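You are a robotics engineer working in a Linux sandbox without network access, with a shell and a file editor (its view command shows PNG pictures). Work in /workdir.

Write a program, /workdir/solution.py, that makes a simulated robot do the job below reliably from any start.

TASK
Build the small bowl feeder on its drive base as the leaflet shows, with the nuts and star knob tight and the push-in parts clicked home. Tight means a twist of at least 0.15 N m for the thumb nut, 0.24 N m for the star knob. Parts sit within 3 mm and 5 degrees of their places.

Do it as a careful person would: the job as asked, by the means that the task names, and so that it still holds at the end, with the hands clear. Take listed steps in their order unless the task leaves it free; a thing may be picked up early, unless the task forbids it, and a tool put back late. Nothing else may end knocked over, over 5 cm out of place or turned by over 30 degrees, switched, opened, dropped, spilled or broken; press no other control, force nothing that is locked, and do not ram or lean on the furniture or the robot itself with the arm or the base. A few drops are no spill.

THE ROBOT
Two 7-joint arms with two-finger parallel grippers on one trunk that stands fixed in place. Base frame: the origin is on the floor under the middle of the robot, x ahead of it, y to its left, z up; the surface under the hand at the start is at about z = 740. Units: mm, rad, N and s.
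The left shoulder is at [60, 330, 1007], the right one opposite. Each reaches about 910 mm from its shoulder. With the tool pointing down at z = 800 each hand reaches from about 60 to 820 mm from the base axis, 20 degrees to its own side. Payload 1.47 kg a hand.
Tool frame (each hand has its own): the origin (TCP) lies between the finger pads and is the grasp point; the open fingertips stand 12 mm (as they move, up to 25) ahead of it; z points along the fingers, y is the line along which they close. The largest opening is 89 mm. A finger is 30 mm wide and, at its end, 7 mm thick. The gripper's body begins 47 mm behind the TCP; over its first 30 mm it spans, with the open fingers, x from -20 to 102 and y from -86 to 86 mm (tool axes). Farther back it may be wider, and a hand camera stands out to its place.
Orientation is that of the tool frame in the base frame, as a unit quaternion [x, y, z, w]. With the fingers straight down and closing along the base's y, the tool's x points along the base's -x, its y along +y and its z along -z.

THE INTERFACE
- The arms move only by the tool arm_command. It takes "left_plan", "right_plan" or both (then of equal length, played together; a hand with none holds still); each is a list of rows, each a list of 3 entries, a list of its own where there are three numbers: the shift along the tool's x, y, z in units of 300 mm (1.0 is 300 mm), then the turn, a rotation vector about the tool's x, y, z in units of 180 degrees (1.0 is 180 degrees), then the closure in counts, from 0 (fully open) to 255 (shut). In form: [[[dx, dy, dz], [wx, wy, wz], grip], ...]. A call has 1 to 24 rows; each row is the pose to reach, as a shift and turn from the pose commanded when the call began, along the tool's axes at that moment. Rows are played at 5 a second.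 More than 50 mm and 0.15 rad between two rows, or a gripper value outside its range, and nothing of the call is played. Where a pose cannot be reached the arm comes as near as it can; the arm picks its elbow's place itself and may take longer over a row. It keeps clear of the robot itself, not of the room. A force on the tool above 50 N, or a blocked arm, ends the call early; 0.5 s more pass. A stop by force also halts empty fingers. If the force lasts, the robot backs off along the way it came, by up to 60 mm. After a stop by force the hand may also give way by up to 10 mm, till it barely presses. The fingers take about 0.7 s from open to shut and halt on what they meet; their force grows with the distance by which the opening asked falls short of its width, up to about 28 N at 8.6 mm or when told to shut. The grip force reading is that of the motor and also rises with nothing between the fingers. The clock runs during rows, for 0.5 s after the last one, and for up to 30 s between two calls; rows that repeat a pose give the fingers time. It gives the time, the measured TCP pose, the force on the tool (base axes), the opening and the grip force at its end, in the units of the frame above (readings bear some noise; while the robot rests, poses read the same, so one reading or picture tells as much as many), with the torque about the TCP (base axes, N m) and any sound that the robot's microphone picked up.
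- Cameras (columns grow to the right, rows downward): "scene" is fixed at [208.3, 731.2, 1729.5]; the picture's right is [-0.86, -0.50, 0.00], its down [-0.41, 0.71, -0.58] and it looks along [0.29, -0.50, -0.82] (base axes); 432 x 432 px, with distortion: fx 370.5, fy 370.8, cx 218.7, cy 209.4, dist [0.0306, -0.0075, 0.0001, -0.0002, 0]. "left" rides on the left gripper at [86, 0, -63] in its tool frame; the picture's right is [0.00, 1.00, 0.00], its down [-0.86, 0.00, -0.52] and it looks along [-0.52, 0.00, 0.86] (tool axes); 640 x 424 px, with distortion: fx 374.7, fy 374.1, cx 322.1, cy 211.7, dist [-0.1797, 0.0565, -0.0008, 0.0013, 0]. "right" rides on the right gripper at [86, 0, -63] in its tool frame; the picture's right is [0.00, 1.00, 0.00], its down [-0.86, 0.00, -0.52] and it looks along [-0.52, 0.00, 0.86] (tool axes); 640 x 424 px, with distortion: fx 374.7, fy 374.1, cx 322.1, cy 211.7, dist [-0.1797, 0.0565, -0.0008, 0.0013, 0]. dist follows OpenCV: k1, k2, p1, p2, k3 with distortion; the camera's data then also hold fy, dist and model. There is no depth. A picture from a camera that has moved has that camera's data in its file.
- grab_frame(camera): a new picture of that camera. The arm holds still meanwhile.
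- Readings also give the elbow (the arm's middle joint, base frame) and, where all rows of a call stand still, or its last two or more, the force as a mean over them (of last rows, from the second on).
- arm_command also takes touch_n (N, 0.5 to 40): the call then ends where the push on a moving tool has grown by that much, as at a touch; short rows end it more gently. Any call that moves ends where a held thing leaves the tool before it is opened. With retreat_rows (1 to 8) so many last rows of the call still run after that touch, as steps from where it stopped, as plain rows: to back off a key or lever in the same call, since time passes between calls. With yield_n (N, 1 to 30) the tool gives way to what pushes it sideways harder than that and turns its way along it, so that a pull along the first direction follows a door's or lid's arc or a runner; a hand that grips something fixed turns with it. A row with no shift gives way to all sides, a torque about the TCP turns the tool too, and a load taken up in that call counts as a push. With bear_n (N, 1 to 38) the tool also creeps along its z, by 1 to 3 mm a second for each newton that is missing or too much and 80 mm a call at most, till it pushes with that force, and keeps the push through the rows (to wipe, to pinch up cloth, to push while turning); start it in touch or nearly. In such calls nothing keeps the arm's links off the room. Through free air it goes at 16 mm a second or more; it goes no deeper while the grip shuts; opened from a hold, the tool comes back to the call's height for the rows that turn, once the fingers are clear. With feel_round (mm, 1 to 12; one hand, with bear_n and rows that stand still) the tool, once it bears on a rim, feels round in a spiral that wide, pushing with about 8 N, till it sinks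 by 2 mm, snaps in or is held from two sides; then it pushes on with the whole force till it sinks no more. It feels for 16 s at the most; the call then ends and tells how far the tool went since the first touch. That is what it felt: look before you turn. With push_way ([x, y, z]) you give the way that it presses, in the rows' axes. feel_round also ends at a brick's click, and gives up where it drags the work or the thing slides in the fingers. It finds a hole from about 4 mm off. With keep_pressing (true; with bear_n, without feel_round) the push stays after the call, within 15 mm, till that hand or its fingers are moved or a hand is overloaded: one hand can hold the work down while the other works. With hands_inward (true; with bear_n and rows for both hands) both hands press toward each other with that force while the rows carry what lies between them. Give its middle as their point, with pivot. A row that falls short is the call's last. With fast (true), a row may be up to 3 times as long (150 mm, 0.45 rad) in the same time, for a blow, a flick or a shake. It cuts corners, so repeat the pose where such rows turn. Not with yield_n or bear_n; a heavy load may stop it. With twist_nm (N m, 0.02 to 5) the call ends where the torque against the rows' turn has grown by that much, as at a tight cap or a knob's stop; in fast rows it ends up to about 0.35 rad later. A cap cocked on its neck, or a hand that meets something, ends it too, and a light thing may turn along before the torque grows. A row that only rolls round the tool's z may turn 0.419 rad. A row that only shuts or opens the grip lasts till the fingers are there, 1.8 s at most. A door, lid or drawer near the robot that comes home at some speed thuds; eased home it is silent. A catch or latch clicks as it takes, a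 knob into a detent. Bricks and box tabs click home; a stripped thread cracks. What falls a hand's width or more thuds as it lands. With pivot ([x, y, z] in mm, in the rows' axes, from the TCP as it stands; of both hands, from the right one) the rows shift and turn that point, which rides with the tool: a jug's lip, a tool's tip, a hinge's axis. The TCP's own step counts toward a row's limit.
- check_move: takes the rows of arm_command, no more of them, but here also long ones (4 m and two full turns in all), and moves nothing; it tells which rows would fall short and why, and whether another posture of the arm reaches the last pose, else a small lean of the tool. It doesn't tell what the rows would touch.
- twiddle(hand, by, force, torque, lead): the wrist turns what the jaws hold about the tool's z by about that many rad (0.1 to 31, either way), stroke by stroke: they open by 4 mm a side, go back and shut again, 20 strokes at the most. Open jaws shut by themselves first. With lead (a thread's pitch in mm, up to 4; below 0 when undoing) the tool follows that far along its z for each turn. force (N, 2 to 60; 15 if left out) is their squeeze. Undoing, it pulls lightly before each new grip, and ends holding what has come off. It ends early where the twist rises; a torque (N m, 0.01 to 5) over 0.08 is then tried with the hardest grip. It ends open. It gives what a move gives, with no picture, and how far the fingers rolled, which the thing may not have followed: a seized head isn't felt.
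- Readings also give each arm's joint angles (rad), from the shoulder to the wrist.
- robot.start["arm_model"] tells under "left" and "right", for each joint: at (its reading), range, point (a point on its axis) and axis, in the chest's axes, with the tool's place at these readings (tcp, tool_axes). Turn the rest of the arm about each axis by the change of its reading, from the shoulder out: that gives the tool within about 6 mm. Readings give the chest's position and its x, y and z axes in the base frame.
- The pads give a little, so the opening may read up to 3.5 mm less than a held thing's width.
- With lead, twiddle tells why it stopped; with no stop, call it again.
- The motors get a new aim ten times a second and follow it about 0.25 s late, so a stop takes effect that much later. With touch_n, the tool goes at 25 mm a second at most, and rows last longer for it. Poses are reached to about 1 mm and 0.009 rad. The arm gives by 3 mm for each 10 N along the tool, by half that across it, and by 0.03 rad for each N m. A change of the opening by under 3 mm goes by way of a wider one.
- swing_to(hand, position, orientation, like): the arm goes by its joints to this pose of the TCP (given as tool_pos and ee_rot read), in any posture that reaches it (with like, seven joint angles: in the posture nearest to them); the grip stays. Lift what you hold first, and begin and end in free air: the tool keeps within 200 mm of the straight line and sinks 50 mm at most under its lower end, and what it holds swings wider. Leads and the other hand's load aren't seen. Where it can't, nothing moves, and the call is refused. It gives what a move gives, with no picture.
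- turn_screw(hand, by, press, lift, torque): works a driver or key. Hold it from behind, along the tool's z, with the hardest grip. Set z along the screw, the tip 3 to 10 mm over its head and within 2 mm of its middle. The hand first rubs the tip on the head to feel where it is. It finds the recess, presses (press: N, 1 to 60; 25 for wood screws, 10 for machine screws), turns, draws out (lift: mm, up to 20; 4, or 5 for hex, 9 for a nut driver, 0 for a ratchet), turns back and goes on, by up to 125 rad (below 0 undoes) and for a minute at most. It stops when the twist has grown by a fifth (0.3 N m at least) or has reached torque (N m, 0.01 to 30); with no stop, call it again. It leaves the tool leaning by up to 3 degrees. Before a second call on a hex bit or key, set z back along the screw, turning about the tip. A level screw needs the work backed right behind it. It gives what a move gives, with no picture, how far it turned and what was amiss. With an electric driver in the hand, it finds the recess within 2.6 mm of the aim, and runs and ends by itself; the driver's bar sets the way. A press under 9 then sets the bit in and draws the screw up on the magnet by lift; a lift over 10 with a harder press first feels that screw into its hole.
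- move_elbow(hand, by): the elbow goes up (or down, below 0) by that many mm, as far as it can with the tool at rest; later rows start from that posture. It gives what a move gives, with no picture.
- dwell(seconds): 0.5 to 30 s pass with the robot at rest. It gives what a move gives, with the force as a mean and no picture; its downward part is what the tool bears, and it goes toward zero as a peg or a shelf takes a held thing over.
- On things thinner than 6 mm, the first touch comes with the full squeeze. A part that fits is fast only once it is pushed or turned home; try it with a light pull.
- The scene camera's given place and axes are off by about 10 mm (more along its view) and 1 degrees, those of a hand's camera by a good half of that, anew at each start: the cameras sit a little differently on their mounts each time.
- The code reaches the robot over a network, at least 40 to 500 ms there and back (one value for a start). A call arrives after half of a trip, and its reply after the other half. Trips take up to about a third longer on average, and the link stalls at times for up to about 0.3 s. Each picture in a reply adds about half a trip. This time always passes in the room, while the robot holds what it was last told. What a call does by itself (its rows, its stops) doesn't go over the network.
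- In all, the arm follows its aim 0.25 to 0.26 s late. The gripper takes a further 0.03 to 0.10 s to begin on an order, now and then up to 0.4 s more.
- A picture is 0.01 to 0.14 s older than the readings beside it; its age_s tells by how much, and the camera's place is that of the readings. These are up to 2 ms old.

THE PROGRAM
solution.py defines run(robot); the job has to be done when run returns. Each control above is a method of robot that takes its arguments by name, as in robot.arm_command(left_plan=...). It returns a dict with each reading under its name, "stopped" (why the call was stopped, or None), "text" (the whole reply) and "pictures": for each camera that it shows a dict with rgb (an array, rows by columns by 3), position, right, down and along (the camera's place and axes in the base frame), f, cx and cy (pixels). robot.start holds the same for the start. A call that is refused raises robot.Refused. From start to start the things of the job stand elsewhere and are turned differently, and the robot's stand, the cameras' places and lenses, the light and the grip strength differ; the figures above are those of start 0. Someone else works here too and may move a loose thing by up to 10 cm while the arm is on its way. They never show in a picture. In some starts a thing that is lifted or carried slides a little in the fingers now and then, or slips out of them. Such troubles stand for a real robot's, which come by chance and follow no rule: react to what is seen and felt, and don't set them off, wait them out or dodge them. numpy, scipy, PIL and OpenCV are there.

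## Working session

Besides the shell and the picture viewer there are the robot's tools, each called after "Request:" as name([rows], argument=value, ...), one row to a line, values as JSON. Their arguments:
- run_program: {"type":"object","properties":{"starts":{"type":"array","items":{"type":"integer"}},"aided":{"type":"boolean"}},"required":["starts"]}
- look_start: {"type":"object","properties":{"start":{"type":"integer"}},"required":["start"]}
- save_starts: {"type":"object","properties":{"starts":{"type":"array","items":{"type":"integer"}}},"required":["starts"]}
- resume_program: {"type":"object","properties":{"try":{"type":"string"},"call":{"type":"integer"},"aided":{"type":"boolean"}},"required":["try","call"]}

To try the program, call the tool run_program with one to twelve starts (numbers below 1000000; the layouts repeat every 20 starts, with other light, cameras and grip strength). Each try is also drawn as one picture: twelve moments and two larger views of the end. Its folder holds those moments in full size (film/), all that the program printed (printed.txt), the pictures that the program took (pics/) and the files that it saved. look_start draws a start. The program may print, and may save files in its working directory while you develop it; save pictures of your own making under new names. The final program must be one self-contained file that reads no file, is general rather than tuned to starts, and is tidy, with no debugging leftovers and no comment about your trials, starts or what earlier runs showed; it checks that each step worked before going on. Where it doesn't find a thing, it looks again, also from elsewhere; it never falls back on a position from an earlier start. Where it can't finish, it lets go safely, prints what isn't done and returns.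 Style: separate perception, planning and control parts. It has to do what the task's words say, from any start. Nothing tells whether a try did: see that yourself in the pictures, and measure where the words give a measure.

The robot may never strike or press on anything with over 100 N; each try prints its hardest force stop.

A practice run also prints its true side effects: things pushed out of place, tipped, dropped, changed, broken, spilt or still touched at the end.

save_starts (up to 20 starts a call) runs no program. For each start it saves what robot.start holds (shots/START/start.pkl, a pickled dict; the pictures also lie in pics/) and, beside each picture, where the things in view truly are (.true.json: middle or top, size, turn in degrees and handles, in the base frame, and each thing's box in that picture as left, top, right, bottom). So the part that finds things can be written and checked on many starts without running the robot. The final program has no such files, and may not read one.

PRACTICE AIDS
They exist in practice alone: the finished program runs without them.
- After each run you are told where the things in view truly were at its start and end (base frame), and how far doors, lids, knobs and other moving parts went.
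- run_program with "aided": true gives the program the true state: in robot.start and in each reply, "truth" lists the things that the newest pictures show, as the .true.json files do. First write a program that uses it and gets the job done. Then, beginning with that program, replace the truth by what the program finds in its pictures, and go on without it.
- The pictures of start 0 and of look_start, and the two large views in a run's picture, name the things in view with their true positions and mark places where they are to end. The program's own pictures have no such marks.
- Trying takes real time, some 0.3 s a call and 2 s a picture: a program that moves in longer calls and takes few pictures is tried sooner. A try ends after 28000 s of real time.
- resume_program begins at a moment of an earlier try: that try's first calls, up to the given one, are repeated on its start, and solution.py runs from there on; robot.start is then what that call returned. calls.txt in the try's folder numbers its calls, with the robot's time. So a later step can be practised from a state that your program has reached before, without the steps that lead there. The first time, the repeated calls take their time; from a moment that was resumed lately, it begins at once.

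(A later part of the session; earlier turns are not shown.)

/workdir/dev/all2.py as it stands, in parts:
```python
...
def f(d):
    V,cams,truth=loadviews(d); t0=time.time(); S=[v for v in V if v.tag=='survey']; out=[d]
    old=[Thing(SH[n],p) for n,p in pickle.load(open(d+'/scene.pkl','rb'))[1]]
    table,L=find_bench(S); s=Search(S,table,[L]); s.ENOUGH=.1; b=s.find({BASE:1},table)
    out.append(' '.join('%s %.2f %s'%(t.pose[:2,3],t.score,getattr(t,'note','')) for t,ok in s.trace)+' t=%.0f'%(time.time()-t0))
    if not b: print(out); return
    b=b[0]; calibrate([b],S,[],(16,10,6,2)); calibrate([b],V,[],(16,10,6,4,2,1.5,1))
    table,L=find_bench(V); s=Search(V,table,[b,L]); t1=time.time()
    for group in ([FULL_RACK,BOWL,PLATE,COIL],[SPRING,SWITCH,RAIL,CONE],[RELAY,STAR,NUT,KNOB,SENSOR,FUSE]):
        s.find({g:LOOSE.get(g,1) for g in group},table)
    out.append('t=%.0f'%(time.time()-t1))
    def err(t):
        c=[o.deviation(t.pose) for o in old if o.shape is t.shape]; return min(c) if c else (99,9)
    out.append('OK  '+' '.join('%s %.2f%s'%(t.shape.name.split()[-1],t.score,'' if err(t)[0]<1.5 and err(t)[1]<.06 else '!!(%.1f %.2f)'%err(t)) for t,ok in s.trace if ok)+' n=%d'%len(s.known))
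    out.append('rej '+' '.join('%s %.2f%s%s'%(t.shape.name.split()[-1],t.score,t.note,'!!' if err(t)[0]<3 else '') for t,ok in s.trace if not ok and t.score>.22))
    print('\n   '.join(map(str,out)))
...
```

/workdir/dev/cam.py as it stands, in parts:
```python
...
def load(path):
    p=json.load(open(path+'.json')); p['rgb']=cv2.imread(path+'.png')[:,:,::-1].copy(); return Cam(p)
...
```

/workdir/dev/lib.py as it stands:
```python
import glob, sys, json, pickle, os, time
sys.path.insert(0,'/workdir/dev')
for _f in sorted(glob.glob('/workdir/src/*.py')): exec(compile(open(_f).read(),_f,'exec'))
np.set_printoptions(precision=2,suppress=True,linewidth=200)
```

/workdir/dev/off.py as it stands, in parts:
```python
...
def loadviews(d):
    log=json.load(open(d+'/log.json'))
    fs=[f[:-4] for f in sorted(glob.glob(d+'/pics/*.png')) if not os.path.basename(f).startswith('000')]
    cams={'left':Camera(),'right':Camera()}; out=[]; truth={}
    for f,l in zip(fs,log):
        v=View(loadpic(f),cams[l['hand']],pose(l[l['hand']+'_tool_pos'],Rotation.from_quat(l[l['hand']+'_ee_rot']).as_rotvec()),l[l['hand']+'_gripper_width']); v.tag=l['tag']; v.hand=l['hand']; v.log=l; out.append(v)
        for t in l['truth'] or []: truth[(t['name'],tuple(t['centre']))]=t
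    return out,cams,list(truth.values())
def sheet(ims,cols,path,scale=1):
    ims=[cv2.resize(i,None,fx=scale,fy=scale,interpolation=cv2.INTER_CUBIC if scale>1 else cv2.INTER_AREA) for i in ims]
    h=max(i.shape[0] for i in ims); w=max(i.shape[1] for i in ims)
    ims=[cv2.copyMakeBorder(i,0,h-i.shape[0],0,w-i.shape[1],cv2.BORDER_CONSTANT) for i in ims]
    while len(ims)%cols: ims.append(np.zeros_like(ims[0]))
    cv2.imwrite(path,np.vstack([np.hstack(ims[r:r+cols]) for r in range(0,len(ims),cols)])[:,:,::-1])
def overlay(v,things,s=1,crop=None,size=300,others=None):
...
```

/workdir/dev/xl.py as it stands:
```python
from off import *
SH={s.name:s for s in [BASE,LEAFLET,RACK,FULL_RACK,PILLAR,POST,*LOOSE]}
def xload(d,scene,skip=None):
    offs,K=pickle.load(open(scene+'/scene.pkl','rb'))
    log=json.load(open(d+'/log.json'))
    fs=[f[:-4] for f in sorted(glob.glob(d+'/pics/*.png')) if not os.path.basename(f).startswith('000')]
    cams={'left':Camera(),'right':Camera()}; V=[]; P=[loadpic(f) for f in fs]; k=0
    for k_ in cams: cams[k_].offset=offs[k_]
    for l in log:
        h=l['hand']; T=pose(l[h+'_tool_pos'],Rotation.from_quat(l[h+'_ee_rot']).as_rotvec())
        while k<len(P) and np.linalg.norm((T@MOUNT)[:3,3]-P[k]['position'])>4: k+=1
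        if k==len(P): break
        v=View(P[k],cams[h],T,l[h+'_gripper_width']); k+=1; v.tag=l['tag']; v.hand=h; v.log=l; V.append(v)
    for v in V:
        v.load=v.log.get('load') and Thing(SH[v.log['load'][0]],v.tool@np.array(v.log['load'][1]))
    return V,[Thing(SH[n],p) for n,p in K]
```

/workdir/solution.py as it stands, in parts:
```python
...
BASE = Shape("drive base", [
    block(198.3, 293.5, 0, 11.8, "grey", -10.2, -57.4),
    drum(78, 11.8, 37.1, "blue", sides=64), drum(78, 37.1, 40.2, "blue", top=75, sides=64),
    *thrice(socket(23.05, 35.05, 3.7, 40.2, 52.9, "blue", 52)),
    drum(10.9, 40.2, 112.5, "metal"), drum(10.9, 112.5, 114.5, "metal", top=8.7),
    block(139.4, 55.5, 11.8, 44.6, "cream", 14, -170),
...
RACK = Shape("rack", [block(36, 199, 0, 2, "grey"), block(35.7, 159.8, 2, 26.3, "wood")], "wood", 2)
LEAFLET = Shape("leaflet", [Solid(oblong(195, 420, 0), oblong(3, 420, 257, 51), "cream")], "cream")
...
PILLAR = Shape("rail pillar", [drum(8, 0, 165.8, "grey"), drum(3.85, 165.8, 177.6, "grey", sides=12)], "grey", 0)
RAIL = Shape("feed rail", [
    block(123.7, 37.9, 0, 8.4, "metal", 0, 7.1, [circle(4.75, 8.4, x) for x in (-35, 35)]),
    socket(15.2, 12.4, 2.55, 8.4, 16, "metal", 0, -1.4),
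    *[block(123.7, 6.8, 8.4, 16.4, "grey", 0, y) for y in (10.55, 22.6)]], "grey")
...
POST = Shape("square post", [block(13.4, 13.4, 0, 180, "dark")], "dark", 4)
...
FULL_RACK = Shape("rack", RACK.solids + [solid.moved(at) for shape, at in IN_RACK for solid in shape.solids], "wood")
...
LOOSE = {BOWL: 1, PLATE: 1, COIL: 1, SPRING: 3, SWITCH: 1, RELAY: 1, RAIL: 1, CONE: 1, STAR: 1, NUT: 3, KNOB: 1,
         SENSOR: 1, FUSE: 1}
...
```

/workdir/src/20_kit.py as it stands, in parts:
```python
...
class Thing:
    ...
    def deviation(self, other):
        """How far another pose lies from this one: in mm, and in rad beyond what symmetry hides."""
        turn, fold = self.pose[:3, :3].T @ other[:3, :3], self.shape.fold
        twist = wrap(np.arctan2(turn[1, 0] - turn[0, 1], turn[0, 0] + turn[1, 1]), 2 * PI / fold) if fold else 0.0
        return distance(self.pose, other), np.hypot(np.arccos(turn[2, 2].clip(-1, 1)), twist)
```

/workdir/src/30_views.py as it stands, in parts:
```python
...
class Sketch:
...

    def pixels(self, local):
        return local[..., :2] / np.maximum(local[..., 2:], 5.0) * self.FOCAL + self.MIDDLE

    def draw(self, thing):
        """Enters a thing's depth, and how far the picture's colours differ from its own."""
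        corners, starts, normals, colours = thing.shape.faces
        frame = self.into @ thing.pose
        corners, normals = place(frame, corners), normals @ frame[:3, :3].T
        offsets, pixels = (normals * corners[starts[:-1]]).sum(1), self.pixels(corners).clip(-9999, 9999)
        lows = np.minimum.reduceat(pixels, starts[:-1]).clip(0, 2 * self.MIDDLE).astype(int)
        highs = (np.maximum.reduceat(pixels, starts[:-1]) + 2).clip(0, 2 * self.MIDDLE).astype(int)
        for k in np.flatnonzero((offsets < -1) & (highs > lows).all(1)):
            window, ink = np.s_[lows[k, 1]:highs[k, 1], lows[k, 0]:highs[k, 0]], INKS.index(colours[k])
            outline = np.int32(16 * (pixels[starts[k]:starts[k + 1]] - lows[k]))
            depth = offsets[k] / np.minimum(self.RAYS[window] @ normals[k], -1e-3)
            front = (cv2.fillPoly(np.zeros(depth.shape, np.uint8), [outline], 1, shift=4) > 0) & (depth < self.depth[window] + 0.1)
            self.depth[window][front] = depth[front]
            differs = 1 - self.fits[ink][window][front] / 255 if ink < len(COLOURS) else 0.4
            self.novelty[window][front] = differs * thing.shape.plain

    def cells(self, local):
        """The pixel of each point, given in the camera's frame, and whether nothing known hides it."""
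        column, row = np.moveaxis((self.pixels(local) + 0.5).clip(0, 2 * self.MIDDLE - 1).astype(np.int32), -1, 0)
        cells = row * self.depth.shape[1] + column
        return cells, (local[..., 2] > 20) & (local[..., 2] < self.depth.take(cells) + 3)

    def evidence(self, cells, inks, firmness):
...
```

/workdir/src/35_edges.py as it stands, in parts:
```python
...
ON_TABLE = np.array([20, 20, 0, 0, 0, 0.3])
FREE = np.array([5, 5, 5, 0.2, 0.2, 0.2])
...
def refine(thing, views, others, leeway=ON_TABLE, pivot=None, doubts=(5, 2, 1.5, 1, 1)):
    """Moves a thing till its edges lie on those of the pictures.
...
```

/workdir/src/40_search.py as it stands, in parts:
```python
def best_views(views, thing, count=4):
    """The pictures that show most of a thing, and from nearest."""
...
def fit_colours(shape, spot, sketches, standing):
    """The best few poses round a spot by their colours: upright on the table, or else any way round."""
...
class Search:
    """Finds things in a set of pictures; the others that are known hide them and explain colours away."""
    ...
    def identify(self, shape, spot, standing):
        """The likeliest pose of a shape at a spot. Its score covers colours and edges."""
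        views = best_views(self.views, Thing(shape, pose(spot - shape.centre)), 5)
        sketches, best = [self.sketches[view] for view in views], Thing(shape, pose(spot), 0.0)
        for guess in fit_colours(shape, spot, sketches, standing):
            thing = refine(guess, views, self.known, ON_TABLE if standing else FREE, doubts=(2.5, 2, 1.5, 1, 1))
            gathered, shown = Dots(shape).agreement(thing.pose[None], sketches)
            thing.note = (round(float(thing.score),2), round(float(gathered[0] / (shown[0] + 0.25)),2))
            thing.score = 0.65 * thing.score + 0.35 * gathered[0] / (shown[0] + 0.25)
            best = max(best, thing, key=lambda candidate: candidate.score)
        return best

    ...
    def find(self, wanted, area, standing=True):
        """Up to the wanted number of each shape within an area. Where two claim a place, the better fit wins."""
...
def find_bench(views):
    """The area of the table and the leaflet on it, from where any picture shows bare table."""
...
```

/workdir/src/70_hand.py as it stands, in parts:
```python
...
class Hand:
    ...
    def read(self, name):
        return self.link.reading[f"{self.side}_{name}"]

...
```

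```bash
cd /workdir && export OMP_NUM_THREADS=1 OPENBLAS_NUM_THREADS=1; cat > dev/t3.py <<'E'
from off import *
SH={s.name:s for s in [BASE,LEAFLET,RACK,FULL_RACK,PILLAR,POST,*LOOSE]}
d='runs/007_start5'; V,cams,truth=loadviews(d); offs,K=pickle.load(open(d+'/scene.pkl','rb')); K=[Thing(SH[n],p) for n,p in K]
for k in cams: cams[k].offset=offs[k]
old=[k for k in K if k.shape is RAIL][0]; table,L=find_bench(V)
s=Search(V,table,[k for k in K if k is not old]); new=s.find({RAIL:1},table)[0]; print(new.score,new.note,old.deviation(new.pose),[t for t in truth if 'rail' in t['name']])
bv=best_views(V,old,5)
sheet([overlay(v,[t],crop=old,size=330,others=K[:4]) for t in (old,new) for v in bv],5,'v/a.png')
E
python dev/t3.py
```

```text
0.4342782676161632 (0.42, 0.46) (8.837015729535857, np.float64(0.07917245488622848)) [{'name': 'feed rail', 'centre': [776.0, -137.0, 748.0], 'size': [124.0, 38.0, 16.0], 'yaw': 85.0, 'tilt': 0, 'foot_top_z': [740.0, 756.0]}, {'name': 'rail pillar', 'centre': [565.0, -200.0, 833.0], 'size': [16.0, 16.0, 178.0], 'yaw': -90.0, 'tilt': 0, 'foot_top_z': [744.0, 922.0]}, {'name': 'rail pillar', 'centre': [565.0, -260.0, 833.0], 'size': [16.0, 16.0, 178.0], 'yaw': -90.0, 'tilt': 0, 'foot_top_z': [744.0, 922.0]}]
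```

View /workdir/v/a.png

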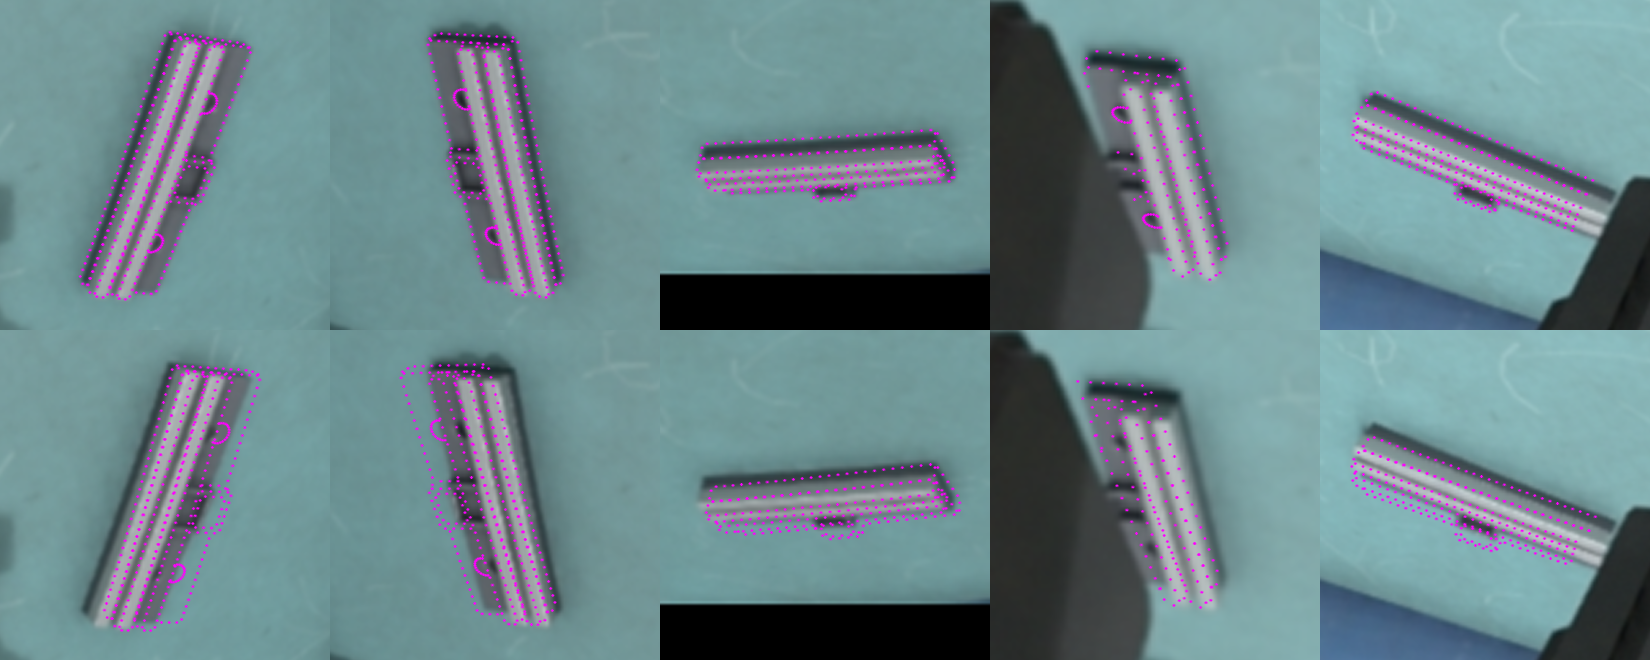

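```bash
cd /workdir && export OMP_NUM_THREADS=1 OPENBLAS_NUM_THREADS=1; python - <<'E'
p='src/40_search.py'; s=open(p).read()
s=s.replace('''        for guess in fit_colours(shape, spot, sketches, standing):
            thing = refine(guess, views, self.known, ON_TABLE if standing else FREE, doubts=(2.5, 2, 1.5, 1, 1))
            gathered''','''        guesses = fit_colours(shape, spot, sketches, standing)
        for doubts, guess in itertools.product([(2.5, 2, 1.5, 1, 1), (10, 6, 4, 2, 1.5, 1, 1)], guesses):
            if doubts[0] > 3 and not 0.1 < best.score < 0.65:
                break
            thing = refine(guess, views, self.known, ON_TABLE if standing else FREE, doubts=doubts)
            gathered''')
open(p,'w').write(s)
p='src/30_views.py'; s=open(p).read()
s=s.replace('''    def pixels(self, local):
        return local[..., :2] / np.maximum(local[..., 2:], 5.0) * self.FOCAL + self.MIDDLE

''','')
s=s.replace('''        offsets, pixels = (normals * corners[starts[:-1]]).sum(1), self.pixels(corners).clip(-9999, 9999)
''','''        offsets = (normals * corners[starts[:-1]]).sum(1)
        pixels = (corners[:, :2] / corners[:, 2:].clip(5) * self.FOCAL + self.MIDDLE).clip(-9999, 9999)
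''')
s=s.replace('''        column, row = np.moveaxis((self.pixels(local) + 0.5).clip(0, 2 * self.MIDDLE - 1).astype(np.int32), -1, 0)
        cells = row * self.depth.shape[1] + column
        return cells, (local[..., 2] > 20) & (local[..., 2] < self.depth.take(cells) + 3)
''','''        x, y, z = np.moveaxis(local, -1, 0)
        scale = self.FOCAL / z.clip(5)
        column, row = ((along * scale + (middle + 0.5)).clip(0, 2 * middle - 1).astype(np.int32)
                       for along, middle in zip((x, y), self.MIDDLE.tolist()))
        cells = row * self.depth.shape[1] + column
        return cells, (z > 20) & (z < self.depth.take(cells) + 3)
''')
open(p,'w').write(s)
E
python dev/t3.py | cut -c1-100
cat > dev/t4.py <<'E'
from xl import *
for n in (1,3,12,2,5):
    d='runs/015_start%d'%n; V,K=xload(d,glob.glob('runs/00[67]_start%d'%n)[0])
    print(n,[(k,v.tag,V[k-1].tag,V[k-1].load and V[k-1].load.shape.name) for k,v in enumerate(V) if v.tag=='lost'])
    for l in open(d+'/printed.txt'): 
        if 'Trouble' in l or 'left the' in l: print('    ',l.strip()[:150])
V,K=xload('runs/014_start1','runs/006_start1'); print([(k,v.tag) for k,v in enumerate(V)])
E
python dev/t4.py
```

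```text
0.6484819299651651 (0.78, 0.41) (0.061470516531644474, np.float64(6.743772411077487e-05)) [{'name': 
1 [(10, 'lost', 'held', 'armature plate'), (17, 'lost', 'held', 'magnet coil'), (21, 'lost', 'held', 'spring pack'), (44, 'lost', 'held', 'centre cone')]
     (78.3, 'arm_command', None, 'stopped in row 1 (left hand): the held thing left the tool; the comman')
     ('armature plate', "Trouble('dropped')")
     (117.3, 'swing_to', 'thud', 'stopped (left hand): the held thing left the tool; the commanded pose ')
     ('magnet coil', "Trouble('dropped')")
     (138.2, 'arm_command', None, 'stopped in row 1 (right hand): the held thing left the tool; the comma')
     ('spring pack', "Trouble('dropped')")
     ('relay', "Trouble('gone')")
     (319.1, 'arm_command', None, 'stopped in row 3 (right hand): the held thing left the tool; the comma')
     ('centre cone', "Trouble('dropped')")
3 [(3, 'lost', 'held', 'feeder bowl'), (43, 'lost', 'held', 'relay'), (71, 'lost', 'held', 'thumb nut'), (78, 'lost', 'held', 'thumb nut')]
     ('feeder bowl', "Trouble('dropped')")
     (292.1, 'swing_to', 'thud', 'stopped (right hand): the held thing left the tool; the commanded pose')
     ('relay', "Trouble('dropped')")
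     (490.5, 'swing_to', 'thud', 'stopped (right hand): the held thing left the tool; the commanded pose')
     ('thumb nut', "Trouble('dropped')")
     (530.5, 'swing_to', 'thud', 'stopped (right hand): the held thing left the tool; the commanded pose')
     ('thumb nut', "Trouble('dropped')")
     (658.3, 'arm_command', None, 'stopped in row 2 (right hand): the held thing left the tool; the comma')
12 [(8, 'lost', 'held', 'magnet coil'), (33, 'lost', 'held', 'level switch'), (61, 'lost', 'held', 'thumb nut'), (65, 'lost', 'held', 'thumb nut'), (93, 'lost', 'held', 'square post')]
     ('armature plate', "Trouble('gone')")
     (69.0, 'swing_to', 'thud', 'stopped (left hand): the held thing left the tool; the commanded pose ')
     ('magnet coil', "Trouble('dropped')")
     ('level switch', "Trouble('dropped')")
     (436.6, 'arm_command', None, 'stopped in row 1 (right hand): the held thing left the tool; the comma')
     ('thumb nut', "Trouble('dropped')")
     (461.1, 'arm_command', None, 'stopped in row 1 (right hand): the held thing left the tool; the comma')
     ('thumb nut', "Trouble('dropped')")
     (666.4, 'swing_to', 'thud', 'stopped (right hand): the held thing left the tool; the commanded pose')
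     ('square post', "Trouble('dropped')")
2 [(58, 'lost', 'held', 'centre cone')]
     (445.8, 'swing_to', 'thud', 'stopped (right hand): the held thing left the tool; the commanded pose')
     ('centre cone', "Trouble('dropped')")
5 [(13, 'lost', 'held', 'magnet coil')]
     (96.2, 'arm_command', None, 'stopped in row 3 (left hand): the held thing left the tool; the comman')
     ('magnet coil', "Trouble('dropped')")
[(0, 'hover rail pillar'), (1, 'held'), (2, 'placed rail pillar'), (3, 'hover rail pillar')]
```

```bash
cd /workdir && grep -h -o "'stopped': '[^']*'" runs/*/printed.txt | sed 's/[0-9]\+/N/g' | sort | uniq -c; grep -h -i "stopped\|short" runs/00[2-5]*/printed.txt | cut -c1-300 | head -20; grep -h "twiddle" runs/01[0-4]*/printed.txt | cut -c1-330 | head -14; grep -h "heard" runs/*/printed.txt | cut -c1-200 | head -20
```

```text
      1 'stopped': 'the grip shut on nothing'
      3 'stopped': 'the twist at the wrist rose to the torque asked for'
     26 'stopped': 'touch'
taken ['stopped', 'text', 'taken', 'truth', 'pictures']
short right [560.09 -84.79 971.61] -60 [474.4 -57.5 986.2] None
short right [607.44  66.81 986.11] -120 [474.4 -57.5 986.1] None
short right [ 585.59  -50.   1000.57] -180 [474.4 -57.5 986.1] None
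short right [ 256.09 -270.    837.47] 0 [ 256.5 -269.7  847.5] None
twiddle t=407 [ 0.1 -0.8 -2.3] F [-0.06, -0.21, -0.06] w 32.1 {'fingers rolled': 6.283, 'strokes': 3}
twiddle t=463 [ 1.   0.6 -3.8] F [0.2, 0.05, 0.28] w 32.1 {'fingers rolled': 12.601, 'strokes': 6}
twiddle t=478 [ 0.8 -0.5 -0.8] F [0.17, -0.11, 0.11] w 32.8 {'fingers rolled': 3.997, 'strokes': 2}
twiddle t=496 [ 0.5 -0.2 -1.6] F [0.05, 0.26, -0.19] w 32.8 {'fingers rolled': 3.997, 'strokes': 3}
twiddle t=514 [ 0.8 -0.1 -2.1] F [0.12, -0.04, 0.17] w 32.8 {'fingers rolled': 3.997, 'strokes': 2}
twiddle t=538 [ 0.3 -0.1 -2.7] F [0.11, 0.15, 0.08] w 33.1 {'stopped': 'the twist at the wrist rose to the torque asked for', 'fingers rolled': 1.885, 'strokes': 3}
 twiddle t=634 [ 0.2 -0.4  4.5] F [-0.15, 0.04, 0.0] w 32.4 {'fingers rolled': 18.151, 'strokes': 7}
 twiddle t=702 [ 0.7 -0.4  1.3] F [0.07, -0.22, -0.01] w 32.4 {'fingers rolled': 18.85, 'strokes': 7}
 twiddle t=726 [ 0.4 -0.3  1.5] F [0.29, 0.2, -0.22] w 32.1 {'stopped': 'the twist at the wrist rose to the torque asked for', 'fingers rolled': 1.082, 'strokes': 2}
 twiddle t=787 [ 0.2  2.  10.4] F [0.02, -0.03, 0.06] w 0.0 {'stopped': 'the grip shut on nothing', 'heard': 'thud', 'fingers rolled': 4.189, 'strokes': 2}
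 twiddle t=973 [0.6 0.1 5. ] F [-0.26, 0.0, 0.08] w 53.8 {'fingers rolled': 18.5, 'strokes': 7}
 twiddle t=1037 [-0.4  0.1  2.8] F [0.05, 0.03, -0.02] w 53.8 {'fingers rolled': 15.708, 'strokes': 6}
 twiddle t=1071 [ 0.2 -0.2  2.1] F [0.08, -0.03, 0.02] w 53.8 {'stopped': 'the twist at the wrist rose to the torque asked for', 'fingers rolled': 3.648, 'strokes': 4}
 touch t=42 [ 0.1 -0.1  1.6] F [1.8, 1.4, -0.2] w 24.0 {'stopped': "stopped in row 7 (right hand): the force on the tool changed by as much as was asked; the commanded pose now lies on the row's line,
 open t=50 [ 549.4 -164.9  810.8] F [-0.08, 0.01, 0.69] w 33.1 {'heard': 'pop'}
 bear 16 t=89 [ 0.5 -0.1  0.7] F [-5.1, -3.79, 10.62] w 17.0 {'heard': 'snap'}
 bear 16 t=122 [-0.5 -0.1  1.5] F [-6.18, -0.76, 12.64] w 27.9 {'heard': 'snap'}
shut t=328 [ 0.3 -0.7  1.6] F [0.98, 0.21, 0.2] w 23.5 {'heard': 'snap'}
 twiddle t=787 [ 0.2  2.  10.4] F [0.02, -0.03, 0.06] w 0.0 {'stopped': 'the grip shut on nothing', 'heard': 'thud', 'fingers rolled': 4.189, 'strokes': 2}
 touch t=1112 [ 0.8 -0.7  0.4] F [2.6, 0.6, -2.2] w 16.0 {'stopped': 'touch', 'heard': 'snap'}
```

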